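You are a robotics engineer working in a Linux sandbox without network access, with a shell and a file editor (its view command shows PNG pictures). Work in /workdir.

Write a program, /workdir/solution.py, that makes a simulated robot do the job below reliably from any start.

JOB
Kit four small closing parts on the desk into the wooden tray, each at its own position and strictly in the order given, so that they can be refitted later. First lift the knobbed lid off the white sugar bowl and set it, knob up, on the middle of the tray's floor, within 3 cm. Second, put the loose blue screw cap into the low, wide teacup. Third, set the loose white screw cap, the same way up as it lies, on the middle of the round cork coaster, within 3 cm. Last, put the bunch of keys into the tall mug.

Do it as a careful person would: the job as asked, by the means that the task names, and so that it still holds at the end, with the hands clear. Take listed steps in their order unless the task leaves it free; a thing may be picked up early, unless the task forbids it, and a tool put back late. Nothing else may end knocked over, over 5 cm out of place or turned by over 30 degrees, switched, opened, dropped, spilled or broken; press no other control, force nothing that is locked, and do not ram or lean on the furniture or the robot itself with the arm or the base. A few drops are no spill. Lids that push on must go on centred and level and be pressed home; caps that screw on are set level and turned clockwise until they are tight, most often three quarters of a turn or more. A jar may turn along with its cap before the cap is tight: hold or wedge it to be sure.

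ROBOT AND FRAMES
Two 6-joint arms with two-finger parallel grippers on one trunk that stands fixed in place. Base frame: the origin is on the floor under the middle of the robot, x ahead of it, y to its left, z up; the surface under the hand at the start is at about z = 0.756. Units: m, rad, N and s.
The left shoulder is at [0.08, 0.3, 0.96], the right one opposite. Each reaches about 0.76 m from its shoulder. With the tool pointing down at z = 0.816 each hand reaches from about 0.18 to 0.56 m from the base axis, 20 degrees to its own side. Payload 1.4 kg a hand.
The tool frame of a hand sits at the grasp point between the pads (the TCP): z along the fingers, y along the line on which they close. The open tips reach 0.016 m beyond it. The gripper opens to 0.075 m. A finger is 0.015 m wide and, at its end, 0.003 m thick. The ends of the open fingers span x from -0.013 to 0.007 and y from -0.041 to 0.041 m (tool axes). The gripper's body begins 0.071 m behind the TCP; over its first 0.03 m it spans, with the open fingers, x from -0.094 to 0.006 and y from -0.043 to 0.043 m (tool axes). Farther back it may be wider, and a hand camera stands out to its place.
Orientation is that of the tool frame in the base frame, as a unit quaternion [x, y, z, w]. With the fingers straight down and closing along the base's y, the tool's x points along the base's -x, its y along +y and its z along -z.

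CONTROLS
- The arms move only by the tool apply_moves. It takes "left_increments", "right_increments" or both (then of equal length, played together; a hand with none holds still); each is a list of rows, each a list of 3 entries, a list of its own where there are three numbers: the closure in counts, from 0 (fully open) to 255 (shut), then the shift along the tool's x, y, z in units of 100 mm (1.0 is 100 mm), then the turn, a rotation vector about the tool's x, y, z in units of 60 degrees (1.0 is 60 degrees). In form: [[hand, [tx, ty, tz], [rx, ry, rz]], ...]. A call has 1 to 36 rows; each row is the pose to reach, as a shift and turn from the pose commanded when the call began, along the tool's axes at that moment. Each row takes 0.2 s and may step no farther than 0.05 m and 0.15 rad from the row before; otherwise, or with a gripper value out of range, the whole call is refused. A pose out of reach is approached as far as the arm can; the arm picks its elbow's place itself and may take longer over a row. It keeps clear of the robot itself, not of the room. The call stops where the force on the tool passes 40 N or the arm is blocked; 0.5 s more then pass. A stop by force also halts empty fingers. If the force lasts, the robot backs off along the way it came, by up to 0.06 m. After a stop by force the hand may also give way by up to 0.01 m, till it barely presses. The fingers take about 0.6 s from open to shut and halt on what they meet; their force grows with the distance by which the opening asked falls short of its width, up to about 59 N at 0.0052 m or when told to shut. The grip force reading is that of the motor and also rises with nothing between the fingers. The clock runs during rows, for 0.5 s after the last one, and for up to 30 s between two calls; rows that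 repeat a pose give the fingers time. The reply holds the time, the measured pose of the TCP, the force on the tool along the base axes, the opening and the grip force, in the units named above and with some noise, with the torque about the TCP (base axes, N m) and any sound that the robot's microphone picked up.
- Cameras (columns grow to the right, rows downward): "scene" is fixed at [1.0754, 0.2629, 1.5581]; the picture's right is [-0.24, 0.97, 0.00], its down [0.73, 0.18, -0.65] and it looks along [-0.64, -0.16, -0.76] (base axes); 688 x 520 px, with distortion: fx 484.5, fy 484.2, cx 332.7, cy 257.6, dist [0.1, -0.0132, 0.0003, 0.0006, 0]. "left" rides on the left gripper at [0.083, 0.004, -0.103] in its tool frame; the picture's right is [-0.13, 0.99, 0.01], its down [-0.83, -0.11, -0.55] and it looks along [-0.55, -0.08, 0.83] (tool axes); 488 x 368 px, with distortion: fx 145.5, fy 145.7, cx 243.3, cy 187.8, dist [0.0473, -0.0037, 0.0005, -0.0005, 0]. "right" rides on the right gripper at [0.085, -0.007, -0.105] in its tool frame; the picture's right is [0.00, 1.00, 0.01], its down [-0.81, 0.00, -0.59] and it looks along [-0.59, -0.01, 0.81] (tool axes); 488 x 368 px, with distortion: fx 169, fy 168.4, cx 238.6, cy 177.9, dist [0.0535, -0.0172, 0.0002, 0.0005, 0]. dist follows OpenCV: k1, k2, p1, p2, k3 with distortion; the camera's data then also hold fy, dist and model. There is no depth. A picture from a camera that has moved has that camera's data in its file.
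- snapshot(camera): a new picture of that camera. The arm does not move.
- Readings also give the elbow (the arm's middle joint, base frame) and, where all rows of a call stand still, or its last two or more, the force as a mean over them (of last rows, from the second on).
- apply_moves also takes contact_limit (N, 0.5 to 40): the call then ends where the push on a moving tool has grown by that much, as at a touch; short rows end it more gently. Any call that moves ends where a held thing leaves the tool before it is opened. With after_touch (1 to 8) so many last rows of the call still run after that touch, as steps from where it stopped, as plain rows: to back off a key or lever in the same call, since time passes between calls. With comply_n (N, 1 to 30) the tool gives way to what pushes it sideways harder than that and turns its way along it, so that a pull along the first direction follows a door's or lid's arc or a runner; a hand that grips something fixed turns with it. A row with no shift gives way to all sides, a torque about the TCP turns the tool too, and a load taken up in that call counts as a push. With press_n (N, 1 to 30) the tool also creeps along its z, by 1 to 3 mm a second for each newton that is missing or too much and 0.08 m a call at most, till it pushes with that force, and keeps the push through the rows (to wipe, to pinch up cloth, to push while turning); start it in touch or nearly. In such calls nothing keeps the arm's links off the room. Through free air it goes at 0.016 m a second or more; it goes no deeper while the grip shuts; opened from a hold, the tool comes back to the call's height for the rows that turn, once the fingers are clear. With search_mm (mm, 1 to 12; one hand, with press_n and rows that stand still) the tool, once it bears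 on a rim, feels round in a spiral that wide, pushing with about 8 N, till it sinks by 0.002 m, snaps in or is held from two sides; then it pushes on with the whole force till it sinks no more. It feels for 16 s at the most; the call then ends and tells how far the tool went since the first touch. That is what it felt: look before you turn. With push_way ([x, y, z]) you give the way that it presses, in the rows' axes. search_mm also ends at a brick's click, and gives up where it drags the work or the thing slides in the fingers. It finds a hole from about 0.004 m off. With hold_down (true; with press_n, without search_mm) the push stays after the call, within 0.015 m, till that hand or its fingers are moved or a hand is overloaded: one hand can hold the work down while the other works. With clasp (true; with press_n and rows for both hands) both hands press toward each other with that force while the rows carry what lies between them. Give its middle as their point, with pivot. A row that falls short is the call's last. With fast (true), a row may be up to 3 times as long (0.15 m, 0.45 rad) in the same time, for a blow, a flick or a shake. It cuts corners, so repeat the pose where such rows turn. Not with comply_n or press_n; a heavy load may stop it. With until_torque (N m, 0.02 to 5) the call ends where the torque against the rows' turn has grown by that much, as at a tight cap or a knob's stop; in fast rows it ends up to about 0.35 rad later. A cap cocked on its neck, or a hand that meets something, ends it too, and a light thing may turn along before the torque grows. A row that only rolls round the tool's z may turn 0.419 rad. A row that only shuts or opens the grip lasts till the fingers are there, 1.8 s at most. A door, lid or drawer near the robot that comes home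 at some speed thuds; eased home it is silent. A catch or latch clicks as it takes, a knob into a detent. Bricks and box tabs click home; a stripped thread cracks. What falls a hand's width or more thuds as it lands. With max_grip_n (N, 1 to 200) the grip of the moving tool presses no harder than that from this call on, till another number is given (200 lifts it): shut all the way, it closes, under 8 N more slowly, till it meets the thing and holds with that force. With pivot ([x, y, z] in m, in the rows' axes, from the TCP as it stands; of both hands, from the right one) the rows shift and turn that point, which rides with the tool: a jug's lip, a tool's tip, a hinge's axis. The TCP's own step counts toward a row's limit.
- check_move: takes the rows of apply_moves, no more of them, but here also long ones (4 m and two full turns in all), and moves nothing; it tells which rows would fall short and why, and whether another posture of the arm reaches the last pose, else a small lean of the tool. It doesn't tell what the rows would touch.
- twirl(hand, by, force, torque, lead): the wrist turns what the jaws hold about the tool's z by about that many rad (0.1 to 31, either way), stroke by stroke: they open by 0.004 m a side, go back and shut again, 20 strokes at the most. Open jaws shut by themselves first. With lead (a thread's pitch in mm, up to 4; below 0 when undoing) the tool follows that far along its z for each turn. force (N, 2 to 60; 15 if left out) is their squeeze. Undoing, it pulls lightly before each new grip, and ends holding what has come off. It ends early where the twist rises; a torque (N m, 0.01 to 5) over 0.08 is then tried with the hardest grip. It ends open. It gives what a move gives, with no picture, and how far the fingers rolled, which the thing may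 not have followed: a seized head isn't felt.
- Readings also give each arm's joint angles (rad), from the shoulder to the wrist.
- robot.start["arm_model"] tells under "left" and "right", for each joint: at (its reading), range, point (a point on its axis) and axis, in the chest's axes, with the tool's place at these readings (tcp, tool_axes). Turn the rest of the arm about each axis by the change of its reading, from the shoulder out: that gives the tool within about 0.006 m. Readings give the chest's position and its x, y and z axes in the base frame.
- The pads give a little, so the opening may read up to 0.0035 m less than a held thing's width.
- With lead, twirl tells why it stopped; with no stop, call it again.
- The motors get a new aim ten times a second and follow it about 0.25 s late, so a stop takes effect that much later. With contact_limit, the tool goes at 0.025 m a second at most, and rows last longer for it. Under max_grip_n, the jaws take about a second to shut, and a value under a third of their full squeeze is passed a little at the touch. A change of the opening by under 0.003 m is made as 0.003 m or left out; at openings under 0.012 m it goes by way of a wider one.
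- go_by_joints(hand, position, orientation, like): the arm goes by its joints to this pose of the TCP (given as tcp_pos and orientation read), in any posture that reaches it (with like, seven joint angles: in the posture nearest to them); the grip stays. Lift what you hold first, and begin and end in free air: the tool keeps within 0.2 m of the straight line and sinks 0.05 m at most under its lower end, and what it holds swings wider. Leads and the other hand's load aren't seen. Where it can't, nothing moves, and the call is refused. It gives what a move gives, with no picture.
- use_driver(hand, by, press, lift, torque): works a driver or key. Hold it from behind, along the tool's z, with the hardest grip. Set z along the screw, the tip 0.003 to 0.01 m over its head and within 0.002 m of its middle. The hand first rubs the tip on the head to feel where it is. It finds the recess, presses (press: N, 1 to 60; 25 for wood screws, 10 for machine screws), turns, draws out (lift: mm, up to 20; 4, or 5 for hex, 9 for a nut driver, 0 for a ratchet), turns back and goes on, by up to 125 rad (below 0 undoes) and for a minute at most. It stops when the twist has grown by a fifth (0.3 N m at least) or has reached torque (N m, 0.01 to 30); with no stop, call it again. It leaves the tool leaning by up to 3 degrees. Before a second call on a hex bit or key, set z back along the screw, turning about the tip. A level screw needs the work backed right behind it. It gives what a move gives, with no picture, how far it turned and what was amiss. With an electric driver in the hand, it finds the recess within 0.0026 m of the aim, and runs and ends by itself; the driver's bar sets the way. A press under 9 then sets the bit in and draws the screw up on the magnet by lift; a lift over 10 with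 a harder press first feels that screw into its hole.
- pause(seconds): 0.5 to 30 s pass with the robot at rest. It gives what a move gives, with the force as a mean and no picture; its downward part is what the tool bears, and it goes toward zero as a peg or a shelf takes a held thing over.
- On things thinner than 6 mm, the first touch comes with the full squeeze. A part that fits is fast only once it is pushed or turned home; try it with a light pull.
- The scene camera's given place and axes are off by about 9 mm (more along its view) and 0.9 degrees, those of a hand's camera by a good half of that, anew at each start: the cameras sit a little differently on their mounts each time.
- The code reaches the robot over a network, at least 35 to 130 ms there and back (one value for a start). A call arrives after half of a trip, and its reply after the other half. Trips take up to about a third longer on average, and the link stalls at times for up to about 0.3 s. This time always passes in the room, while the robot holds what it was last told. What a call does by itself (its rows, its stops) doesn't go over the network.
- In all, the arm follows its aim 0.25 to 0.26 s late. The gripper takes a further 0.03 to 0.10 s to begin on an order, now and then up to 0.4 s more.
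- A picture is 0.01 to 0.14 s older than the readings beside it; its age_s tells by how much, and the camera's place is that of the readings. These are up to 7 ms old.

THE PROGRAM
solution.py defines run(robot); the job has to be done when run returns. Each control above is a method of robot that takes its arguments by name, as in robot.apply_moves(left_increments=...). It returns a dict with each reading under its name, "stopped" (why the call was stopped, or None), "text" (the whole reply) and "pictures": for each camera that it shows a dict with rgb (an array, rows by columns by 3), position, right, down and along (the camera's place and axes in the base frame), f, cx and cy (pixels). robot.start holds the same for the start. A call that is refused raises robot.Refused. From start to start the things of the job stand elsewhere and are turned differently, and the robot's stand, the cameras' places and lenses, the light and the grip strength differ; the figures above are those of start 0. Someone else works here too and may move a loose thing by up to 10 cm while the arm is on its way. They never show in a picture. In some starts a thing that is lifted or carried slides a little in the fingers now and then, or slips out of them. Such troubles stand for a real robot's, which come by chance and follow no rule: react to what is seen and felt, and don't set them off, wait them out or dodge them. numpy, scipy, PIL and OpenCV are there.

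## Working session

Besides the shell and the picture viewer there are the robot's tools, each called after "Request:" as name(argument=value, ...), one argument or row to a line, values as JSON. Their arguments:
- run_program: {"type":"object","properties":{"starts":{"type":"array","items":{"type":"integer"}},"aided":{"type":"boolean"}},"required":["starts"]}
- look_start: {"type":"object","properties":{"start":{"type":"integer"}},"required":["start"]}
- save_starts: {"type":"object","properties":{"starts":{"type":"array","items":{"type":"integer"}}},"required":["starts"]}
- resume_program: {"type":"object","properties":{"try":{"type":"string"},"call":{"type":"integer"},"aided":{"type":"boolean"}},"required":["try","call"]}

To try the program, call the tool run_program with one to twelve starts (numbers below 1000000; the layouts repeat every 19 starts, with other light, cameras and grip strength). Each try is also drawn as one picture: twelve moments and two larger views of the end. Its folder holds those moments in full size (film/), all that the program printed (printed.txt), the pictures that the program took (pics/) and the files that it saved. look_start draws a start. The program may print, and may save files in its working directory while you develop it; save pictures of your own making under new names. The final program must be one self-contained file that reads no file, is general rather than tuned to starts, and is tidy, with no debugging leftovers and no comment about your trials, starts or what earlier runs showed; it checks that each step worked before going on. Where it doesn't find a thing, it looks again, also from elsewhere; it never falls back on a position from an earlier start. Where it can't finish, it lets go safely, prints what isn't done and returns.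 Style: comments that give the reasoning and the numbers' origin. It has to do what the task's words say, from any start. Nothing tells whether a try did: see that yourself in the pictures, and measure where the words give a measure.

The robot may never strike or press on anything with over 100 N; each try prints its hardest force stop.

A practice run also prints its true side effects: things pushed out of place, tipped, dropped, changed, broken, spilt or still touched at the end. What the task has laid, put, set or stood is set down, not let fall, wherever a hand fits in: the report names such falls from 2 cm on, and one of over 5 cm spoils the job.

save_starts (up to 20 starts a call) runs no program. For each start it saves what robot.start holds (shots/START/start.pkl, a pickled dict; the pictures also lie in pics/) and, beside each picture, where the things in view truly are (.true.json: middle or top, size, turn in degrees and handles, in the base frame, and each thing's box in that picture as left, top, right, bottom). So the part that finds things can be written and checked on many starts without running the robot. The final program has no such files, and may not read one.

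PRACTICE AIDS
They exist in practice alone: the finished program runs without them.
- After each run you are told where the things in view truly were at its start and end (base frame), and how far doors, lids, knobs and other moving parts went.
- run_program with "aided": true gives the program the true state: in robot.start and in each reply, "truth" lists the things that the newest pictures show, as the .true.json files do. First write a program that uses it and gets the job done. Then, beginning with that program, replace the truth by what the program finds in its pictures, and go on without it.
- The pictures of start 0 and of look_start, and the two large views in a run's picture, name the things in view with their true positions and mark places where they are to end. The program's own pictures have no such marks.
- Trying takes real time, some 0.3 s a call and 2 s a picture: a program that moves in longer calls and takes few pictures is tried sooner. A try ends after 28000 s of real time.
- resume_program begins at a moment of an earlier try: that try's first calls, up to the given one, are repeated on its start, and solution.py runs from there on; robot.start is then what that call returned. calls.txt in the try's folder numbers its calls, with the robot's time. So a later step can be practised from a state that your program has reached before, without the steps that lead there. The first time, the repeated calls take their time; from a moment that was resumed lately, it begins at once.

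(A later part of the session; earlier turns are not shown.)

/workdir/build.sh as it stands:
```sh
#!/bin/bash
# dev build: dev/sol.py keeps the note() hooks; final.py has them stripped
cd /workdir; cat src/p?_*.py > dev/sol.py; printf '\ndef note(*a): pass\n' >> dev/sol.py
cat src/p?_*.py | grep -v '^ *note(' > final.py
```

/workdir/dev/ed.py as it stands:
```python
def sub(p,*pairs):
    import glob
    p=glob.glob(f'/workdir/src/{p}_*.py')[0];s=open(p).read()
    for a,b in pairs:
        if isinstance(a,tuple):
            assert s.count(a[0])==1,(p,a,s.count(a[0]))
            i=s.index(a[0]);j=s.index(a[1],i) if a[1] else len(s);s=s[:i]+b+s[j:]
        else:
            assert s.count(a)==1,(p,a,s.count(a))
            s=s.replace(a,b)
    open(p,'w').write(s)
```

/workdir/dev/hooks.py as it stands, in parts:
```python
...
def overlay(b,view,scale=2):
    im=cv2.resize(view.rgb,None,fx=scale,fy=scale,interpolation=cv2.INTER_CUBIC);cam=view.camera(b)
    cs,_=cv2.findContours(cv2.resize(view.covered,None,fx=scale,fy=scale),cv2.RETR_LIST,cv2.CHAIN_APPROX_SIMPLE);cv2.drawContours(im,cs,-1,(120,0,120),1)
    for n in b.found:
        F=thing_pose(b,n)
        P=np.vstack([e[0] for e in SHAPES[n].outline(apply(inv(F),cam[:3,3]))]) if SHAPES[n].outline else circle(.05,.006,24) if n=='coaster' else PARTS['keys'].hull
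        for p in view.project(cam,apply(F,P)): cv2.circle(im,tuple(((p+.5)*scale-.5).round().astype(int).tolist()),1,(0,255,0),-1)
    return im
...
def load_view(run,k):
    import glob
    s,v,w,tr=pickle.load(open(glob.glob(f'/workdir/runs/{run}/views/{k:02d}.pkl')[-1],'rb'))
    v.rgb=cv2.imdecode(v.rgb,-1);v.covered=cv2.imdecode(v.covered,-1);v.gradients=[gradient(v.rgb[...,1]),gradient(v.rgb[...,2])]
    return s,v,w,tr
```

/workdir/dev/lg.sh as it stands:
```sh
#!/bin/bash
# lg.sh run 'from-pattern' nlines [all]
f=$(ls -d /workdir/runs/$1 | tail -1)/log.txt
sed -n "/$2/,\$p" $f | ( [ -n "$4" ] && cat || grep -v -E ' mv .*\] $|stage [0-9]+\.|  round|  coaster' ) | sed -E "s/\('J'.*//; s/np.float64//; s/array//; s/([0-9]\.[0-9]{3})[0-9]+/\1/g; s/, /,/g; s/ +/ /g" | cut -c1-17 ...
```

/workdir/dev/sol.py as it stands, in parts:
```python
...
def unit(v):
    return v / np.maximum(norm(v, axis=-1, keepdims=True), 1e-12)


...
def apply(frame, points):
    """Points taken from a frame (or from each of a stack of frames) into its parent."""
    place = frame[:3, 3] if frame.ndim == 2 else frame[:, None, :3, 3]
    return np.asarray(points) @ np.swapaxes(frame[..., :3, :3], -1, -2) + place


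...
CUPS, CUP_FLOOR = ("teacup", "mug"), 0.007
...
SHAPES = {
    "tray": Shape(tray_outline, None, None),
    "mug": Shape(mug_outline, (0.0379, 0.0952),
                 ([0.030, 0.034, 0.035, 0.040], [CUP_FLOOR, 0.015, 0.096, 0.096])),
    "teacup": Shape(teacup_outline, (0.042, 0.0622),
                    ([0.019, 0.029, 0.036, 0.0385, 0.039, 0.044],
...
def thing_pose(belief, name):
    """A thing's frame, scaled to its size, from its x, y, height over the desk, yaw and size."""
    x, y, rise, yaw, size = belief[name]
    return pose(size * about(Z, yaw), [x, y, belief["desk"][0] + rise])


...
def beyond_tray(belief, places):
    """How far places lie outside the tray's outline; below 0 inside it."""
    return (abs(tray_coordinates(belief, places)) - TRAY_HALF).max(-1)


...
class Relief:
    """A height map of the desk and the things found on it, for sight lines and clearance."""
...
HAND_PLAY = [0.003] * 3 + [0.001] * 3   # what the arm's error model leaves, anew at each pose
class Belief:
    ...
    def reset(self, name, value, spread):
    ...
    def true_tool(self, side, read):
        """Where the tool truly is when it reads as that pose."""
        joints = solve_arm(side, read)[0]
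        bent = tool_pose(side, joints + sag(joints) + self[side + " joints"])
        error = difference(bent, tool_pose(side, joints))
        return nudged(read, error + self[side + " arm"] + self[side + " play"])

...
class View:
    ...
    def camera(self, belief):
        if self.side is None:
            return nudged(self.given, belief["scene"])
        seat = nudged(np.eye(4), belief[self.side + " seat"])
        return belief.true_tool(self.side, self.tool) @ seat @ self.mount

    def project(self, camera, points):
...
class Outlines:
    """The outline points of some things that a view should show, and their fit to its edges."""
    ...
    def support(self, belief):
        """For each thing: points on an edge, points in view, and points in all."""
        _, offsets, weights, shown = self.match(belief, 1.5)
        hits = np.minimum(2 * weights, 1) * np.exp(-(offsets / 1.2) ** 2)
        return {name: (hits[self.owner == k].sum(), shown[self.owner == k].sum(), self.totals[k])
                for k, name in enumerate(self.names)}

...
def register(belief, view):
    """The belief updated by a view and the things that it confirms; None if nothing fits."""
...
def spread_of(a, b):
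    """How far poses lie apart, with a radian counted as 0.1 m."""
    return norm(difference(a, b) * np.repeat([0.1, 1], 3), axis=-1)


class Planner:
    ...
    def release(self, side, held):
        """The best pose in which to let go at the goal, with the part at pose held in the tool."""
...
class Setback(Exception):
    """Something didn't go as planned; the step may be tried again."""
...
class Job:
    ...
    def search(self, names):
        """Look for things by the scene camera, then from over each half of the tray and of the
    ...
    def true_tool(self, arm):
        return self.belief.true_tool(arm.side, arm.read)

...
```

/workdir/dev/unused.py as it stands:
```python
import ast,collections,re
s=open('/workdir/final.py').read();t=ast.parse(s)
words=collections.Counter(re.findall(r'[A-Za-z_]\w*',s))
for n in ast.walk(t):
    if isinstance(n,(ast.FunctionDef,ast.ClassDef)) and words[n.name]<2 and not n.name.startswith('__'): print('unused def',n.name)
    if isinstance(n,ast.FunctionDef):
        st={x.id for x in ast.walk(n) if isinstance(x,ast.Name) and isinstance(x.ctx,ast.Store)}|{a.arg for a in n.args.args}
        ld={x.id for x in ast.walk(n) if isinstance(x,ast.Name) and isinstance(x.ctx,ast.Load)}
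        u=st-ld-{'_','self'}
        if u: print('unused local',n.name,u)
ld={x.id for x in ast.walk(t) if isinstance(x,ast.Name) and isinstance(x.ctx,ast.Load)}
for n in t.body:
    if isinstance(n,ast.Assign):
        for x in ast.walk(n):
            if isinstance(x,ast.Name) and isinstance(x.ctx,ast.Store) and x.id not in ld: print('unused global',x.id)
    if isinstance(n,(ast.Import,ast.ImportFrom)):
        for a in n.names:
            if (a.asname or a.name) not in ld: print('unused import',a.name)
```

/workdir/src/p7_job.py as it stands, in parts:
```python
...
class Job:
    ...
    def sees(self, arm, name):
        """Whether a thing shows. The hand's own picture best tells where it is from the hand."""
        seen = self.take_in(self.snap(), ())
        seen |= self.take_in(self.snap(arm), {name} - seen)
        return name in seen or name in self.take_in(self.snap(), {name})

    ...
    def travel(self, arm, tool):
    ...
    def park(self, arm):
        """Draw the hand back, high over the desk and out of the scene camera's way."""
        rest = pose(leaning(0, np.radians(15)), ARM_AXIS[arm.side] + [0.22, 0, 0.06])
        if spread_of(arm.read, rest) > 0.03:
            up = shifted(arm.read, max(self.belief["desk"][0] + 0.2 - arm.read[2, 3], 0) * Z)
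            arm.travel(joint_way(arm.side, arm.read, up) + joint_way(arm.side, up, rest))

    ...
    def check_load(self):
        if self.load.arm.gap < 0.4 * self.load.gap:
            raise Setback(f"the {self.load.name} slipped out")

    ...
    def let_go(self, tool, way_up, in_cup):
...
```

Request:
run_program(
  starts=[68,72,88,918,1008,84,114,116],
)

```text
start 68: the program ran to its end; ended at 242 s after 166 calls; force stops 0; side effects: none; picture: runs/029_start68/film.png
truly, at the start (base frame, m): sugar bowl lid middle [0.362, -0.054, 0.841], turned 4.0 degrees; wooden tray middle [0.599, 0.034, 0.796], turned -48.0 degrees; bottle cap middle [0.524, -0.22, 0.772], turned -141.0 degrees; teacup middle [0.669, -0.092, 0.805], turned -138.0 degrees; bottle cap middle [0.291, 0.044, 0.772], turned -133.0 degrees; coaster middle [0.454, 0.092, 0.777], turned -138.0 degrees; bunch of keys middle [0.454, -0.163, 0.768], turned -136.0 degrees; mug middle [0.552, 0.166, 0.821], turned -138.0 degrees; teaspoon middle [0.404, 0.331, 0.772], turned -131.0 degrees; blue cleaning cloth middle [0.316, 0.404, 0.776], its own corners [[0.328, 0.501, 0.768], [0.319, 0.497, 0.774], [0.3, 0.503, 0.775], [0.33, 0.498, 0.783]], 29% lying open; sugar bowl middle [0.362, -0.054, 0.797], turned -156.0 degrees; kettle middle [0.521, 0.544, 0.879], turned 132.0 degrees; kettle lid middle [0.539, 0.523, 0.98], turned to -0.0 degrees (shut 0.0, open 82.0); kettle base middle [0.542, 0.52, 0.776], turned 132.0 degrees; sponge middle [0.224, 0.52, 0.781]; desk left drawer middle [0.195, 0.341, 0.663], slid to 0.0 (shut 0.0, open 0.35)
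truly, at the end (base frame, m): sugar bowl lid middle [0.601, 0.034, 0.792], turned 50.0 degrees; wooden tray middle [0.599, 0.034, 0.796], turned -48.0 degrees; bottle cap middle [0.682, -0.081, 0.788], turned -148.0 degrees; teacup middle [0.669, -0.092, 0.805], turned -138.0 degrees; bottle cap middle [0.449, 0.095, 0.787], turned -133.0 degrees; coaster middle [0.454, 0.092, 0.777], turned -138.0 degrees; bunch of keys middle [0.564, 0.186, 0.806], turned -6.0 degrees; mug middle [0.552, 0.166, 0.821], turned -138.0 degrees; blue cleaning cloth middle [0.316, 0.404, 0.776], its own corners [[0.328, 0.501, 0.768], [0.319, 0.497, 0.774], [0.3, 0.503, 0.775], [0.33, 0.498, 0.783]], 29% lying open; teaspoon middle [0.404, 0.331, 0.772], turned -131.0 degrees; sponge middle [0.224, 0.52, 0.781]; kettle lid middle [0.539, 0.523, 0.98], turned to -0.0 degrees (shut 0.0, open 82.0); sugar bowl middle [0.362, -0.053, 0.797], turned -156.0 degrees; desk left drawer middle [0.195, 0.341, 0.663], slid to 0.0 (shut 0.0, open 0.35); kettle middle [0.521, 0.544, 0.879], turned 132.0 degrees; spray bottle middle [0.081, 0.615, 0.9], turned -106.0 degrees
truly, parts that move: kettle lid turns from 0 (shut) to 82 (open) degrees: -0 at the start, -0 to -0 on the way, -0 at the end; desk left drawer slides from 0 (shut) to 350 (open) mm: 0 at the start, 0 to 0 on the way, 0 at the end; spray bottle trigger turns from 0 (shut) to 20 (open) degrees: -0 at the start, -0 to -0 on the way, -0 at the end; table lamp switch slides from 0 (shut) to 2 (open) mm: -0 at the start, -0 to -0 on the way, -0 at the end
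All four parts are kitted.

start 72: the program ran to its end; ended at 255 s after 185 calls; force stops 0; side effects: none; picture: runs/029_start72/film.png
truly, at the start (base frame, m): sugar bowl lid middle [0.484, 0.233, 0.83], turned 26.0 degrees; wooden tray middle [0.577, -0.014, 0.785], turned -137.0 degrees; bottle cap middle [0.329, 0.041, 0.761], turned 131.0 degrees; teacup middle [0.453, -0.085, 0.794], turned 133.0 degrees; bottle cap middle [0.601, 0.294, 0.761], turned 127.0 degrees; coaster middle [0.633, 0.133, 0.766], turned 133.0 degrees; bunch of keys middle [0.369, 0.151, 0.758], turned 173.0 degrees; mug middle [0.708, 0.036, 0.811], turned 133.0 degrees; used glass middle [0.452, -0.34, 0.804], turned -170.0 degrees; crumpled tissue middle [0.389, -0.219, 0.767]; sugar bowl middle [0.484, 0.233, 0.787], turned 140.0 degrees; crumpled tissue middle [0.352, -0.415, 0.765]; leftover water bottle middle [0.502, -0.46, 0.861], turned -130.0 degrees; bottle cap middle [0.502, -0.46, 0.964], turned -130.0 degrees; crumpled tissue middle [0.172, -0.432, 0.765]; empty drink can middle [0.615, -0.506, 0.809], turned -124.0 degrees
truly, at the end (base frame, m): sugar bowl lid middle [0.578, -0.014, 0.781], turned 1.0 degrees; wooden tray middle [0.577, -0.014, 0.785], turned -137.0 degrees; bottle cap middle [0.46, -0.095, 0.777], turned 103.0 degrees; teacup middle [0.454, -0.086, 0.794], turned 128.0 degrees; bottle cap middle [0.635, 0.132, 0.776], turned 127.0 degrees; coaster middle [0.633, 0.133, 0.766], turned 133.0 degrees; bunch of keys middle [0.729, 0.027, 0.795], turned -75.0 degrees; mug middle [0.708, 0.036, 0.811], turned 133.0 degrees; bottle cap middle [0.502, -0.46, 0.964], turned -130.0 degrees; crumpled tissue middle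 [0.389, -0.219, 0.767]; used glass middle [0.452, -0.34, 0.804], turned -170.0 degrees; crumpled tissue middle [0.352, -0.415, 0.765]; crumpled tissue middle [0.172, -0.432, 0.765]; sugar bowl middle [0.483, 0.233, 0.787], turned 139.0 degrees; leftover water bottle middle [0.502, -0.46, 0.861], turned -130.0 degrees; crumpled tissue middle [0.188, -0.62, 0.766]
truly, parts that move: desk left drawer slides from 0 (shut) to 350 (open) mm: 0 at the start, 0 to 0 on the way, 0 at the end
All four parts are kitted.

start 88: the program ran to its end; ended at 516 s after 383 calls; force stops 0; side effects: none; picture: runs/029_start88/film.png
truly, at the start (base frame, m): sugar bowl lid middle [0.517, 0.297, 0.845], turned -49.0 degrees; wooden tray middle [0.627, 0.062, 0.8], turned -130.0 degrees; bottle cap middle [0.37, 0.09, 0.776], turned 143.0 degrees; teacup middle [0.513, -0.025, 0.809], turned 140.0 degrees; bottle cap middle [0.609, 0.373, 0.776], turned 136.0 degrees; coaster middle [0.662, 0.215, 0.781], turned 140.0 degrees; bunch of keys middle [0.398, 0.165, 0.772], turned 3.0 degrees; mug middle [0.75, 0.129, 0.825], turned 140.0 degrees; crumpled tissue middle [0.458, -0.366, 0.78]; used glass middle [0.542, -0.275, 0.819], turned -168.0 degrees; crumpled tissue middle [0.468, -0.167, 0.782]; crumpled tissue middle [0.282, -0.407, 0.78]; leftover water bottle middle [0.606, -0.373, 0.875], turned -116.0 degrees; bottle cap middle [0.606, -0.373, 0.978], turned -116.0 degrees; crumpled tissue middle [0.323, -0.592, 0.78]; empty drink can middle [0.72, -0.402, 0.825], turned -165.0 degrees
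truly, at the end (base frame, m): sugar bowl lid middle [0.63, 0.061, 0.796], turned -73.0 degrees; wooden tray middle [0.627, 0.062, 0.8], turned -130.0 degrees; bottle cap middle [0.527, -0.031, 0.792], turned 119.0 degrees; teacup middle [0.513, -0.025, 0.809], turned 140.0 degrees; bottle cap middle [0.659, 0.213, 0.791], turned 167.0 degrees; coaster middle [0.662, 0.215, 0.781], turned 141.0 degrees; bunch of keys middle [0.455, 0.183, 0.772], turned -2.0 degrees; mug middle [0.75, 0.129, 0.825], turned 140.0 degrees; crumpled tissue middle [0.282, -0.407, 0.78]; crumpled tissue middle [0.458, -0.366, 0.78]; sugar bowl middle [0.515, 0.297, 0.801], turned 159.0 degrees; crumpled tissue middle [0.468, -0.167, 0.782]; bottle cap middle [0.606, -0.373, 0.978], turned -116.0 degrees; used glass middle [0.542, -0.275, 0.819], turned -168.0 degrees; leftover water bottle middle [0.606, -0.373, 0.875], turned -116.0 degrees; crumpled tissue middle [0.323, -0.592, 0.78]
truly, parts that move: desk right drawer slides from 0 (shut) to 350 (open) mm: 0 at the start, 0 to 0 on the way, 0 at the end; desk left drawer slides from 0 (shut) to 350 (open) mm: 0 at the start, 0 to 0 on the way, 0 at the end; kettle lid turns from 0 (shut) to 82 (open) degrees: -0 at the start, -0 to -0 on the way, -0 at the end
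Setback: the mug didn't stay in place.
Setback: the mug didn't stay in place.
Setback: the mug didn't stay in place.
Setback: the mug didn't stay in place.
Setback: the mug didn't stay in place.
Setback: the mug didn't stay in place.
Setback: the mug didn't stay in place.
Setback: the mug didn't stay in place.
Not done: the keys into the mug.

start 918: the program ran to its end; ended at 290 s after 198 calls; force stops 0; side effects: none; picture: runs/029_start918/film.png
truly, at the start (base frame, m): sugar bowl lid middle [0.368, -0.048, 0.84], turned 104.0 degrees; wooden tray middle [0.607, 0.042, 0.795], turned -49.0 degrees; bottle cap middle [0.539, -0.205, 0.771], turned -144.0 degrees; teacup middle [0.676, -0.085, 0.804], turned -139.0 degrees; bottle cap middle [0.31, 0.065, 0.771], turned -134.0 degrees; coaster middle [0.462, 0.101, 0.776], turned -139.0 degrees; bunch of keys middle [0.48, -0.158, 0.767], turned 171.0 degrees; mug middle [0.561, 0.174, 0.821], turned -139.0 degrees; teaspoon middle [0.424, 0.326, 0.771], turned -134.0 degrees; blue cleaning cloth middle [0.327, 0.414, 0.775], its own corners [[0.339, 0.511, 0.767], [0.33, 0.507, 0.773], [0.311, 0.513, 0.774], [0.341, 0.508, 0.782]], 29% lying open; sugar bowl middle [0.368, -0.048, 0.797], turned -139.0 degrees; kettle middle [0.532, 0.552, 0.878], turned 131.0 degrees; kettle lid middle [0.55, 0.531, 0.979], turned to -0.0 degrees (shut 0.0, open 82.0); desk left drawer middle [0.205, 0.352, 0.662], slid to 0.0 (shut 0.0, open 0.35); kettle base middle [0.553, 0.529, 0.776], turned 131.0 degrees; sponge middle [0.17, 0.505, 0.78]
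truly, at the end (base frame, m): sugar bowl lid middle [0.607, 0.042, 0.791], turned 146.0 degrees; wooden tray middle [0.607, 0.042, 0.795], turned -49.0 degrees; bottle cap middle [0.685, -0.075, 0.787], turned -149.0 degrees; teacup middle [0.676, -0.085, 0.804], turned -139.0 degrees; bottle cap middle [0.459, 0.104, 0.786], turned -140.0 degrees; coaster middle [0.462, 0.101, 0.776], turned -139.0 degrees; bunch of keys middle [0.569, 0.185, 0.803], turned 40.0 degrees; mug middle [0.561, 0.174, 0.821], turned -139.0 degrees; blue cleaning cloth middle [0.327, 0.414, 0.775], its own corners [[0.339, 0.511, 0.767], [0.33, 0.507, 0.773], [0.311, 0.513, 0.774], [0.341, 0.508, 0.782]], 29% lying open; teaspoon middle [0.424, 0.326, 0.771], turned -134.0 degrees; sponge middle [0.17, 0.505, 0.78]; sugar bowl middle [0.366, -0.047, 0.797], turned -140.0 degrees; kettle lid middle [0.55, 0.531, 0.979], turned to -0.0 degrees (shut 0.0, open 82.0); desk left drawer middle [0.205, 0.352, 0.662], slid to 0.0 (shut 0.0, open 0.35); kettle middle [0.532, 0.552, 0.878], turned 131.0 degrees; spray bottle middle [0.129, 0.633, 0.899], turned -139.0 degrees
truly, parts that move: kettle lid turns from 0 (shut) to 82 (open) degrees: -0 at the start, -0 to -0 on the way, -0 at the end; desk left drawer slides from 0 (shut) to 350 (open) mm: 0 at the start, 0 to 0 on the way, 0 at the end; spray bottle trigger turns from 0 (shut) to 20 (open) degrees: -0 at the start, -0 to -0 on the way, -0 at the end
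All four parts are kitted.

start 1008: the program ran to its end; ended at 219 s after 161 calls; force stops 0; side effects: none; picture: runs/029_start1008/film.png
truly, at the start (base frame, m): sugar bowl lid middle [0.405, -0.042, 0.844], turned 37.0 degrees; wooden tray middle [0.645, 0.017, 0.799], turned -50.0 degrees; bottle cap middle [0.569, -0.243, 0.775], turned -139.0 degrees; teacup middle [0.71, -0.111, 0.808], turned -140.0 degrees; bottle cap middle [0.328, 0.055, 0.775], turned -136.0 degrees; coaster middle [0.502, 0.081, 0.78], turned -140.0 degrees; bunch of keys middle [0.491, -0.17, 0.771], turned 89.0 degrees; mug middle [0.602, 0.151, 0.824], turned -140.0 degrees; blue cleaning cloth middle [0.375, 0.397, 0.779], its own corners [[0.39, 0.494, 0.771], [0.38, 0.49, 0.776], [0.361, 0.496, 0.778], [0.391, 0.491, 0.785]], 29% lying open; teaspoon middle [0.52, 0.284, 0.775], turned -138.0 degrees; desk left drawer middle [0.251, 0.338, 0.665], slid to 0.0 (shut 0.0, open 0.35); sugar bowl middle [0.405, -0.042, 0.8], turned -158.0 degrees; kettle middle [0.584, 0.53, 0.882], turned 130.0 degrees; sponge middle [0.225, 0.525, 0.784]; kettle lid middle [0.601, 0.508, 0.982], turned to -0.0 degrees (shut 0.0, open 82.0); kettle base middle [0.604, 0.506, 0.779], turned 130.0 degrees
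truly, at the end (base frame, m): sugar bowl lid middle [0.648, 0.016, 0.795], turned 74.0 degrees; wooden tray middle [0.645, 0.017, 0.799], turned -50.0 degrees; bottle cap middle [0.723, -0.1, 0.791], turned -127.0 degrees; teacup middle [0.71, -0.111, 0.808], turned -139.0 degrees; bottle cap middle [0.5, 0.081, 0.79], turned -135.0 degrees; coaster middle [0.502, 0.081, 0.78], turned -140.0 degrees; bunch of keys middle [0.61, 0.164, 0.807], turned 32.0 degrees; mug middle [0.602, 0.151, 0.824], turned -140.0 degrees; blue cleaning cloth middle [0.375, 0.397, 0.779], its own corners [[0.39, 0.494, 0.771], [0.38, 0.49, 0.776], [0.361, 0.496, 0.778], [0.391, 0.491, 0.785]], 29% lying open; sponge middle [0.225, 0.525, 0.784]; teaspoon middle [0.52, 0.284, 0.775], turned -138.0 degrees; desk left drawer middle [0.251, 0.338, 0.665], slid to 0.0 (shut 0.0, open 0.35); spray bottle middle [0.152, 0.602, 0.903], turned -89.0 degrees; sugar bowl middle [0.402, -0.041, 0.8], turned -160.0 degrees; kettle lid middle [0.601, 0.508, 0.982], turned to -0.0 degrees (shut 0.0, open 82.0); kettle middle [0.584, 0.53, 0.882], turned 130.0 degrees
truly, parts that move: desk left drawer slides from 0 (shut) to 350 (open) mm: 0 at the start, 0 to 0 on the way, 0 at the end; kettle lid turns from 0 (shut) to 82 (open) degrees: -0 at the start, -0 to -0 on the way, -0 at the end; table lamp switch slides from 0 (shut) to 2 (open) mm: -0 at the start, -0 to -0 on the way, -0 at the end
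All four parts are kitted.

start 84: the program ran to its end; ended at 240 s after 169 calls; force stops 0; side effects: none; picture: runs/029_start84/film.png
truly, at the start (base frame, m): sugar bowl lid middle [0.526, 0.143, 0.829], turned 36.0 degrees; wooden tray middle [0.594, -0.097, 0.784], turned -142.0 degrees; bottle cap middle [0.335, -0.012, 0.76], turned 123.0 degrees; teacup middle [0.464, -0.158, 0.793], turned 128.0 degrees; bottle cap middle [0.623, 0.219, 0.76], turned 132.0 degrees; coaster middle [0.661, 0.045, 0.765], turned 128.0 degrees; bunch of keys middle [0.447, 0.082, 0.757], turned -176.0 degrees; mug middle [0.729, -0.057, 0.81], turned 128.0 degrees; crumpled tissue middle [0.39, -0.287, 0.766]; used glass middle [0.442, -0.401, 0.803], turned 87.0 degrees; crumpled tissue middle [0.337, -0.479, 0.764]; sugar bowl middle [0.526, 0.143, 0.786], turned 114.0 degrees; leftover water bottle middle [0.467, -0.532, 0.86], turned -131.0 degrees; bottle cap middle [0.467, -0.532, 0.963], turned -131.0 degrees; empty water bottle middle [0.387, -0.613, 0.86], turned -146.0 degrees; crumpled tissue middle [0.157, -0.482, 0.765]
truly, at the end (base frame, m): sugar bowl lid middle [0.592, -0.095, 0.78], turned 67.0 degrees; wooden tray middle [0.594, -0.097, 0.784], turned -142.0 degrees; bottle cap middle [0.47, -0.168, 0.776], turned 75.0 degrees; teacup middle [0.465, -0.159, 0.793], turned 126.0 degrees; bottle cap middle [0.653, 0.047, 0.775], turned 158.0 degrees; coaster middle [0.661, 0.045, 0.765], turned 128.0 degrees; bunch of keys middle [0.741, -0.065, 0.794], turned -39.0 degrees; mug middle [0.729, -0.057, 0.81], turned 128.0 degrees; crumpled tissue middle [0.39, -0.287, 0.766]; used glass middle [0.442, -0.401, 0.803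], turned 87.0 degrees; bottle cap middle [0.467, -0.532, 0.963], turned -131.0 degrees; crumpled tissue middle [0.337, -0.479, 0.764]; crumpled tissue middle [0.157, -0.482, 0.765]; leftover water bottle middle [0.467, -0.532, 0.86], turned -131.0 degrees; sugar bowl middle [0.524, 0.142, 0.786], turned 115.0 degrees; empty water bottle middle [0.387, -0.613, 0.86], turned -146.0 degrees
truly, parts that move: desk left drawer slides from 0 (shut) to 350 (open) mm: 0 at the start, 0 to 0 on the way, 0 at the end
All four parts are kitted.

start 114: the program ran to its end; ended at 244 s after 168 calls; force stops 0; side effects: none; picture: runs/029_start114/film.png
truly, at the start (base frame, m): sugar bowl lid middle [0.479, 0.268, 0.832], turned 44.0 degrees; wooden tray middle [0.593, 0.041, 0.787], turned -132.0 degrees; bottle cap middle [0.34, 0.068, 0.763], turned 143.0 degrees; teacup middle [0.477, -0.043, 0.796], turned 138.0 degrees; bottle cap middle [0.573, 0.34, 0.763], turned 136.0 degrees; coaster middle [0.634, 0.192, 0.768], turned 138.0 degrees; bunch of keys middle [0.362, 0.151, 0.759], turned 9.0 degrees; mug middle [0.718, 0.103, 0.812], turned 138.0 degrees; sugar bowl middle [0.479, 0.268, 0.788], turned 150.0 degrees; used glass middle [0.499, -0.287, 0.806], turned 170.0 degrees; crumpled tissue middle [0.409, -0.382, 0.767]; crumpled tissue middle [0.427, -0.183, 0.769]; leftover water bottle middle [0.544, -0.415, 0.862], turned -120.0 degrees; bottle cap middle [0.544, -0.415, 0.965], turned -120.0 degrees; crumpled tissue middle [0.232, -0.417, 0.767]; empty drink can middle [0.673, -0.431, 0.818], turned -94.0 degrees
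truly, at the end (base frame, m): sugar bowl lid middle [0.595, 0.041, 0.783], turned 24.0 degrees; wooden tray middle [0.593, 0.041, 0.787], turned -132.0 degrees; bottle cap middle [0.485, -0.051, 0.779], turned 118.0 degrees; teacup middle [0.477, -0.043, 0.796], turned 138.0 degrees; bottle cap middle [0.636, 0.19, 0.778], turned 177.0 degrees; coaster middle [0.633, 0.192, 0.768], turned 139.0 degrees; bunch of keys middle [0.729, 0.096, 0.795], turned -19.0 degrees; mug middle [0.718, 0.103, 0.812], turned 138.0 degrees; crumpled tissue middle [0.232, -0.417, 0.767]; bottle cap middle [0.544, -0.415, 0.965], turned -120.0 degrees; crumpled tissue middle [0.409, -0.382, 0.767]; sugar bowl middle [0.478, 0.27, 0.788], turned 152.0 degrees; crumpled tissue middle [0.427, -0.183, 0.769]; used glass middle [0.499, -0.287, 0.806], turned 170.0 degrees; leftover water bottle middle [0.544, -0.415, 0.862], turned -120.0 degrees; crumpled tissue middle [0.267, -0.602, 0.767]
All four parts are kitted.

start 116: the program ran to its end; ended at 212 s after 164 calls; force stops 0; side effects: none; picture: runs/029_start116/film.png
truly, at the start (base frame, m): sugar bowl lid middle [0.49, 0.083, 0.834], turned 1.0 degrees; wooden tray middle [0.706, -0.019, 0.789], turned -91.0 degrees; bottle cap middle [0.49, -0.156, 0.765], turned 174.0 degrees; teacup middle [0.672, -0.159, 0.798], turned 179.0 degrees; bottle cap middle [0.495, 0.211, 0.765], turned 178.0 degrees; coaster middle [0.638, 0.122, 0.77], turned 179.0 degrees; bunch of keys middle [0.491, -0.031, 0.762], turned 8.0 degrees; mug middle [0.76, 0.11, 0.815], turned 179.0 degrees; sugar bowl middle [0.49, 0.083, 0.791], turned 173.0 degrees; crumpled tissue middle [0.726, -0.297, 0.771]; teaspoon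 middle [0.756, 0.26, 0.765], turned 168.0 degrees; desk left drawer middle [0.615, 0.481, 0.656], slid to 0.0 (shut 0.0, open 0.35); blue cleaning cloth middle [0.747, 0.445, 0.77], its own corners [[0.821, 0.509, 0.761], [0.812, 0.512, 0.767], [0.802, 0.529, 0.768], [0.821, 0.506, 0.776]], 29% lying open; sponge middle [0.715, 0.596, 0.774]
truly, at the end (base frame, m): sugar bowl lid middle [0.69, -0.028, 0.785], turned -43.0 degrees; wooden tray middle [0.706, -0.019, 0.789], turned -91.0 degrees; bottle cap middle [0.687, -0.162, 0.781], turned 170.0 degrees; teacup middle [0.673, -0.159, 0.798], turned 177.0 degrees; bottle cap middle [0.637, 0.119, 0.78], turned 172.0 degrees; coaster middle [0.638, 0.122, 0.77], turned 179.0 degrees; bunch of keys middle [0.779, 0.111, 0.804], turned -17.0 degrees; mug middle [0.76, 0.11, 0.815], turned 179.0 degrees; sugar bowl middle [0.487, 0.08, 0.791], turned 173.0 degrees
truly, parts that move: desk left drawer slides from 0 (shut) to 350 (open) mm: 0 at the start, 0 to 0 on the way, 0 at the end; kettle lid turns from 0 (shut) to 82 (open) degrees: -0 at the start, -0 to -0 on the way, -0 at the end
All four parts are kitted.
```

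```bash
cd /workdir; dev/lg.sh 029_start88 'GRIP keys' 40
```

```text
 318 GRIP keys ('left',1.64,35,'lean 10 head 27 at [475.3,199.5,781.6]',19.0) 
 325 VIEW 38 scene miss seen bo mu te tr wh desk [765.6] {} 
 326 keys 0.720 [([0.455,0.179]),(6.143)]
 326 VIEW 39 left miss seen bo ke li mu tr desk [765.7] {'keys': [455.4,179.1,0.0]} 
 335 stage 0 [0.2,-0.4,-0.8]
 335 DOWN keys lean 10 head 27 at [475.1,200.0,782.6] desk [765.7]
 341 RELEASE keys (1.13,'lean 76 head -11 at [764.2,136.1,888.8]',58.1)
 348 VIEW 40 scene miss seen bo te tr wh desk [765.7] {} 
 349 VIEW 41 left miss {'mug'} seen tr desk [765.5] {} 
 351 VIEW 42 scene miss seen bo mu te tr wh desk [765.4] {'mug': [500.5,301.0,-0.0]} 
 352 RELEASE keys (1.33,'lean 72 head -15 at [504.0,312.7,889.7]',48.9)
 358 VIEW 43 scene miss seen li te tr desk [765.4] {} 
 359 VIEW 44 left miss {'mug'} seen li te tr desk [764.8] {} 
 360 VIEW 45 scene miss seen li mu te tr desk [764.8] {'mug': [766.7,113.8,8.8]} 
 361 RELEASE keys (1.12,'lean 80 head -12 at [762.7,136.9,887.7]',58.8)
 367 VIEW 46 scene miss seen bo te tr wh desk [764.8] {} 
 368 VIEW 47 left miss {'mug'} seen tr desk [764.7] {} 
 370 VIEW 48 scene miss seen bo mu te tr wh desk [764.7] {'mug': [500.8,301.1,-0.0]} 
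 370 RELEASE keys (1.36,'lean 72 head 5 at [496.5,319.3,887.5]',48.8)
 376 VIEW 49 scene miss seen li te tr desk [764.7] {} 
 376 VIEW 50 left miss {'mug'} seen li tr wh desk [764.4] {} 
 378 VIEW 51 scene miss seen li mu te tr desk [764.4] {'mug': [767.0,113.5,8.8]} 
 378 RELEASE keys (1.12,'lean 80 head -12 at [763.0,136.6,887.4]',58.8)
 384 VIEW 52 scene miss seen bo te tr wh desk [764.4] {} 
 385 VIEW 53 left miss {'mug'} seen tr desk [764.4] {} 
 387 VIEW 54 scene miss seen bo mu te tr wh desk [764.3] {'mug': [501.0,301.1,-0.0]} 
 387 RELEASE keys (1.36,'lean 72 head 5 at [496.7,319.3,887.2]',48.7)
 393 VIEW 55 scene miss seen li te tr desk [764.3] {} 
 394 VIEW 56 left miss {'mug'} seen li tr wh desk [764.2] {} 
 395 VIEW 57 scene miss seen li mu te tr desk [764.2] {'mug': [767.2,113.4,8.8]} 
 395 RELEASE keys (1.12,'lean 80 head -12 at [760.7,133.9,887.2]',58.7)
 402 VIEW 58 scene miss seen bo te tr wh desk [764.2] {} 
 403 VIEW 59 left miss {'mug'} seen tr desk [764.1] {} 
 404 VIEW 60 scene miss seen bo mu te tr wh desk [764.1] {'mug': [501.0,301.1,-0.0]} 
 405 RELEASE keys (1.36,'lean 72 head 5 at [496.7,319.3,887.0]',48.7)
 412 VIEW 61 scene miss seen li te tr desk [764.1] {} 
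 412 VIEW 62 left miss {'mug'} seen li tr wh desk [763.9] {} 
 414 VIEW 63 scene miss seen li mu te tr desk [763.9] {'mug': [767.4,113.2,8.8]} 
 414 RELEASE keys (1.12,'lean 80 head -12 at [760.9,133.8,887.0]',58.7)
 420 VIEW 64 scene miss seen bo te tr wh desk [763.9] {} 
```

```bash
cd /workdir/dev; cat > /tmp/x.py <<'E'
import sys;sys.path.insert(0,'/workdir/dev')
from hooks import *
ims=[]
for k in (40,41):
    s,v,w,tr=load_view('029_start88',k);b=s.belief
    o=Outlines(b,v,['mug'],Relief(b));print(k,o.support(b))
    r=register(b,v);print(Outlines(r[0],v,['mug'],Relief(r[0])).support(r[0]))
    im=overlay(r[0],v,2)
    if k==40:
        p=v.project(v.camera(b),thing_pose(b,'mug')[:3,3]).astype(int)*2;im=im[max(p[1]-400,0):,max(p[0]-300,0):][:736,:600]
        im=cv2.copyMakeBorder(im,0,736-im.shape[0],0,0,0)
    ims.append(im)
cv2.imwrite('/workdir/v/a.png',np.hstack(ims)[...,::-1])
E
python3 /tmp/x.py
```

```text
40 {'mug': (np.float64(0.0), np.int64(0), 84)}
{'mug': (np.float64(0.0), np.int64(0), 84)}
41 {'mug': (np.float64(23.20402384587154), np.int64(66), 84)}
{'mug': (np.float64(31.277942475049073), np.int64(66), 84)}
```

View /workdir/v/a.png

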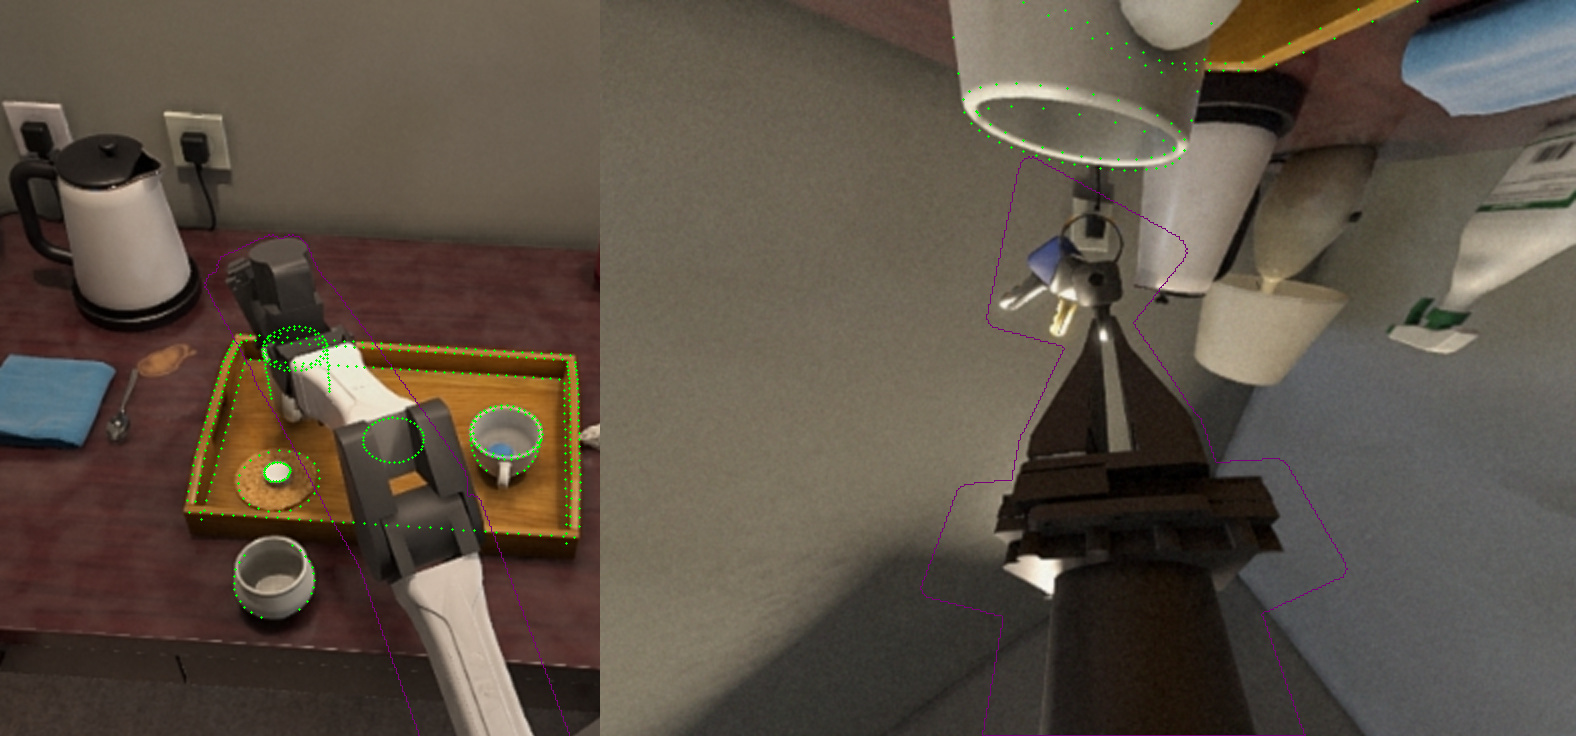

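```bash
cd /workdir/dev; cat > e22.py <<'E'
# hand views taken over a cup: share of the cup's outline on edges after register
import sys,glob,re
from hooks import *
cv2.setNumThreads(1)
out=[]
for f in sorted(glob.glob('/workdir/runs/0[12][69]_start*/log.txt')):
    run=f.split('/')[-2];last=None;n=0
    for l in open(f):
        if 'RELEASE' in l: last='mug' if 'keys' in l else 'teacup' if 'blue' in l else None
        elif 'DOWN' in l or 'GRIP' in l: last=None
        m=re.search(r'VIEW (\d+) (left|right)',l)
        if m and last and n<2:
            n+=1;s,v,w,tr=load_view(run,int(m[1]));b=s.belief;b.reset(v.side+' play',np.zeros(6),HAND_PLAY)
            r=register(b,v)
            if r is None: out.append(f'{run[9:]}/{m[1]}{last[0]}:None');continue
            h,sh,t=Outlines(r[0],v,[last],Relief(r[0])).support(r[0])[last]
            rel=lambda b:apply(inv(b.true_tool(v.side,v.tool)),apply(thing_pose(b,last),.08*Z))
            out.append(f'{run[9:]}/{m[1]}{last[0]}:{h/max(sh,1):.2f},{norm(rel(b)-rel(r[0]))*1000:.1f}')
print(*out)
E
time python3 e22.py
python3 - <<'E'
from ed import sub
sub('p3',("HAND_PLAY = [0.003] * 3 + [0.001] * 3 ","HAND_PLAY = [0.005] * 3 + [0.0015] * 3 "))
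E
../build.sh; python3 e22.py
```

```text
44/17t:0.54,3.5 44/34m:0.53,2.0 54/17t:0.64,0.7 54/33m:0.46,2.7 55/17t:0.75,0.7 55/33m:0.53,3.2 56/17t:0.54,1.0 56/32m:0.46,1.7 59/14t:0.56,2.5 59/34m:0.58,4.0 60/17t:0.48,3.0 60/29m:0.58,2.5 63/17t:0.59,2.9 63/32m:0.62,1.5 78/14t:0.64,1.8 78/34m:0.34,4.0 1008/18t:0.63,2.8 1008/30m:0.56,1.7 114/17t:0.61,0.6 114/30m:0.48,2.3 116/14t:0.66,2.3 116/29m:0.46,3.4 68/17t:0.63,3.4 68/30m:0.60,4.0 72/19t:0.54,0.6 72/35m:0.38,1.4 84/14t:0.66,0.4 84/30m:0.53,1.9 88/19t:0.59,0.6 88/41m:0.47,1.7 918/17t:0.64,3.0 918/32m:0.70,2.0
44/17t:0.54,3.5 44/34m:0.58,1.0 54/17t:0.64,0.7 54/33m:0.47,2.8 55/17t:0.75,0.7 55/33m:0.53,3.3 56/17t:0.54,1.0 56/32m:0.53,2.9 59/14t:0.56,2.4 59/34m:0.60,4.2 60/17t:0.48,3.1 60/29m:0.57,2.5 63/17t:0.59,2.9 63/32m:0.63,1.5 78/14t:0.64,1.8 78/34m:0.37,4.3 1008/18t:0.64,2.9 1008/30m:0.59,1.6 114/17t:0.61,0.6 114/30m:0.44,2.5 116/14t:0.66,2.3 116/29m:0.50,3.6 68/17t:0.64,3.5 68/30m:0.55,4.3 72/19t:0.54,0.6 72/35m:0.39,1.4 84/14t:0.66,0.4 84/30m:0.54,2.0 88/19t:0.59,0.6 88/41m:0.47,1.8 918/17t:0.64,3.1 918/32m:0.70,2.0
real	0m8.188s
user	0m14.715s
sys	0m0.196s
```

```bash
cd /workdir/dev; cat > e23.py <<'E'
from hooks import *
ims=[]
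for run,k in (('016_start78',34),('029_start72',35),('029_start88',41),('029_start116',29),('029_start114',30),('016_start54',33)):
    s,v,w,tr=load_view(run,k);b=s.belief;b.reset(v.side+' play',np.zeros(6),HAND_PLAY)
    r=register(b,v)[0];print(r['mug'].round(3))
    im=overlay(r,v,3);p=v.project(v.camera(r),apply(thing_pose(r,'mug'),.095*Z)).astype(int)*3
    im=cv2.copyMakeBorder(im,300,300,300,300,0)[p[1]+120:p[1]+420,p[0]+70:p[0]+530];ims.append(im)
cv2.imwrite('/workdir/v/a.png',np.vstack([np.hstack(ims[:3]),np.hstack(ims[3:])])[...,::-1])
E
python3 e23.py
```

```text
[ 0.772  0.103  0.009 -0.     1.004]
[ 0.728  0.02   0.009 -0.     1.001]
[ 7.670e-01  1.140e-01  9.000e-03 -1.000e-03  1.006e+00]
[ 0.773  0.103  0.009 -0.     1.002]
[7.410e-01 9.300e-02 9.000e-03 1.000e-03 1.001e+00]
[0.735 0.042 0.009 0.002 1.003]
```

View /workdir/v/a.png

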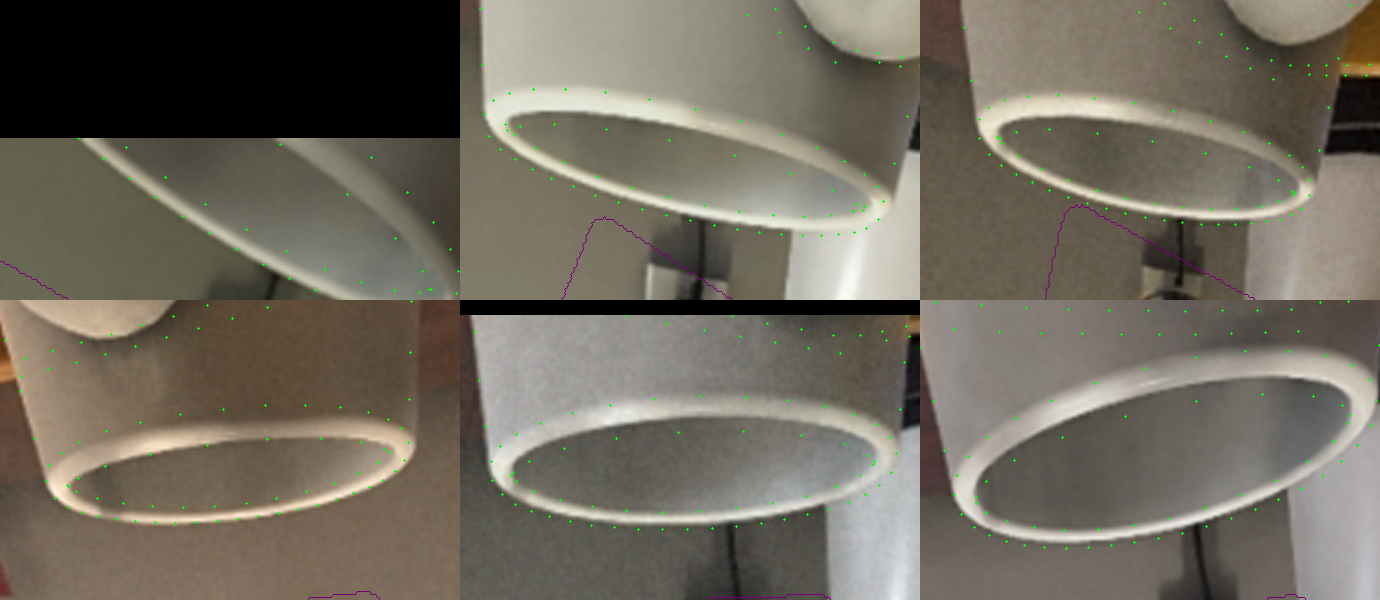

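```bash
cd /workdir/dev; python3 - <<'E'
from ed import sub
sub('p3',("HAND_PLAY = [0.005] * 3 + [0.0015] * 3 ","HAND_PLAY = [0.003] * 3 + [0.001] * 3 "))
E
../build.sh
cat > e24.py <<'E'
import sys,glob,re,sol
from hooks import *
cv2.setNumThreads(1)
D=[]
for f in sorted(glob.glob('/workdir/runs/0[12][69]_start*/log.txt')):
    run=f.split('/')[-2];last=None;n=0
    for l in open(f):
        if 'RELEASE' in l: last='mug' if 'keys' in l else 'teacup' if 'blue' in l else None
        elif 'DOWN' in l or 'GRIP' in l: last=None
        m=re.search(r'VIEW (\d+) (left|right)',l)
        if m and last and n<2:
            n+=1;s,v,w,tr=load_view(run,int(m[1]));b=s.belief;b.reset(v.side+' play',np.zeros(6),HAND_PLAY);D.append((last,last,b,v))
    s,v,w,tr=load_view(run,5);D.append(('scene','mug',s.belief,v))
R={n:SHAPES[n].rim for n in CUPS}
for flat,dz in eval(sys.argv[1]):
    def edge(points, tangent, dark, eye, rounding=0.0):
        across = unit(np.cross(tangent, points - eye))
        across *= np.sign((across * dark).sum(-1, keepdims=True))
        return points + rounding * across*[1,1,flat], across
    sol.edge=edge
    for n in CUPS: SHAPES[n]=SHAPES[n]._replace(rim=(R[n][0],R[n][1]+dz/1000))
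    o={}
    for key,last,b,v in D:
        r=register(b,v);h,sh,t=Outlines(r[0],v,[last],Relief(r[0])).support(r[0])[last]
        if sh>20:o.setdefault(key,[]).append(h/sh)
    print(flat,dz,{k:(round(float(np.mean(x)),2),round(float(min(x)),2)) for k,x in o.items()},flush=True)
E
python3 e24.py '[(1,0),(.7,0),(.5,0),(.35,0),(.5,-1)]' & python3 e24.py '[(.5,.5),(.5,-.5),(.35,.5),(.35,-.5),(.2,0)]'; wait
```

```text
0.5 0.5 {'teacup': (0.66, 0.57), 'mug': (0.88, 0.76), 'scene': (0.82, 0.73)}
1 0 {'teacup': (0.61, 0.48), 'mug': (0.52, 0.34), 'scene': (0.84, 0.73)}
0.5 -0.5 {'teacup': (0.64, 0.53), 'mug': (0.87, 0.71), 'scene': (0.82, 0.72)}
0.35 0.5 {'teacup': (0.64, 0.54), 'mug': (0.77, 0.67), 'scene': (0.8, 0.71)}
0.35 -0.5 {'teacup': (0.63, 0.54), 'mug': (0.77, 0.67), 'scene': (0.8, 0.71)}
0.2 0 {'teacup': (0.62, 0.52), 'mug': (0.61, 0.48), 'scene': (0.79, 0.7)}Traceback (most recent call last):
  File "/workdir/dev/e24.py", line 24, in <module>
    r=register(b,v);h,sh,t=Outlines(r[0],v,[last],Relief(r[0])).support(r[0])[last]
                                    ~^^^
TypeError: 'NoneType' object is not subscriptable
```

```bash
cd /workdir/dev; sed -i 's/r=register(b,v);h,sh/r=register(b,v) or (b,);h,sh/' e24.py; python3 e24.py '[(.6,0),(.5,0)]' & python3 e24.py '[(.6,.5),(.55,1)]'; wait
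python3 - <<'E'
from ed import sub
sub('p2',("""    return points + rounding * across, across
""","""    return points + rounding * across * [1, 1, 0.55], across   # china rims are rounded, but flatly
"""))
sub('p4',("""    score *= (score > 0.2) & (beyond_tray(belief, grid.places) < SEARCH_MARGIN)
""","""    # The cups stand in the tray; beside it, the open bowl would pass for one.
    margin = 0 if name in CUPS else SEARCH_MARGIN
    score *= (score > 0.2) & (beyond_tray(belief, grid.places) < margin)
"""))
sub('p7',("""            seen_from = hover if self.sees(arm, goal) else None
            if seen_from is None:
                self.park(arm)
                if not self.sees(arm, goal):
                    raise Setback(f"the {goal} went out of sight")
""","""            seen_from = hover
            if not self.sees(arm, goal):
                self.park(arm)   # the hand and its load may hide the goal from both cameras
                if not self.sees(arm, goal):
                    raise Setback(f"the {goal} went out of sight")
"""),
("""            if seen_from is not None and spread_of(hover, seen_from) < 0.025:
                return self.let_go(release.tool, release.hover, goal in CUPS)
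            self.travel(arm, hover)
            self.check_load()
""","""            if spread_of(hover, self.true_tool(arm)) > 0.03:
                self.travel(arm, hover)
            self.check_load()
            if planned is not None and spread_of(hover, planned) < 0.025:
                return self.let_go(release.tool, release.hover, goal in CUPS)
"""),("            seen_from = hover\n","            planned = hover\n"),("        seen_from = None\n","        planned = None\n"))
E
sed -n '/def deliver/,/def set_aside/p' ../src/p7_job.py
```

```text
0.6 0 {'teacup': (0.66, 0.58), 'mug': (0.82, 0.58), 'scene': (0.83, 0.73)}
0.6 0.5 {'teacup': (0.66, 0.58), 'mug': (0.81, 0.6), 'scene': (0.82, 0.73)}
0.5 0 {'teacup': (0.66, 0.58), 'mug': (0.88, 0.74), 'scene': (0.82, 0.73)}
0.55 1 {'teacup': (0.63, 0.51), 'mug': (0.85, 0.69), 'scene': (0.81, 0.72)}
    def deliver(self):
        """Carry the load over its goal, and let go once pictures from there confirm the goal."""
        name, arm, held, *_ = self.load
        goal = PARTS[name].goal
        planned = None
        for _ in range(5):
            release = Planner(self.belief, name, self.arms).release(arm.side, held)
            note("release", name, release)
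            if release is None:
                self.set_aside(self.load.origin)
                raise Setback(f"the {goal} is out of the {arm.side} hand's reach")
            hover = shifted(release.tool, release.hover * Z)
            if spread_of(hover, self.true_tool(arm)) > 0.03:
                self.travel(arm, hover)
            self.check_load()
            if planned is not None and spread_of(hover, planned) < 0.025:
                return self.let_go(release.tool, release.hover, goal in CUPS)
            planned = hover
            if not self.sees(arm, goal):
                self.park(arm)   # the hand and its load may hide the goal from both cameras
                if not self.sees(arm, goal):
                    raise Setback(f"the {goal} went out of sight")
        raise Setback(f"the {goal} didn't stay in place")

    def set_aside(self, tool):
```

```bash
cd /workdir/dev; python3 - <<'E'
from ed import sub
sub('p2',("[1, 1, 0.55]","[1, 1, 0.5]"))
sub('p7',("""            if spread_of(hover, self.true_tool(arm)) > 0.03:
                self.travel(arm, hover)
""","""            self.travel(arm, hover)
"""))
E
cd ..; ./build.sh; grep -n '.\{101,\}' final.py; python3 dev/unused.py; cat dev/score.py
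```

```text
# one line per run: setbacks, relays, offsets
import sys,glob,re
for d in sorted(glob.glob(f'/workdir/runs/{sys.argv[1]}_*')):
    L=open(d+'/log.txt').read()
    print(d[-9:],'relay',L.count('STOP'),'thud',L.count('thud'),'off',[round(float(x)*1000) for x in re.findall(r' off [a-z ]+ ([0-9.]+)',L) if float(x)<0.05],'maxF',max(round(sum(float(v)**2 for v in f.split(','))**.5) for f in re.findall(r' F \[(.*?)\]',L)),'rel',re.findall(r'RELEASE (\w)\w* ?\w* \(([0-9.]+)',L)[1::2],L.splitlines()[-1][:5])
```

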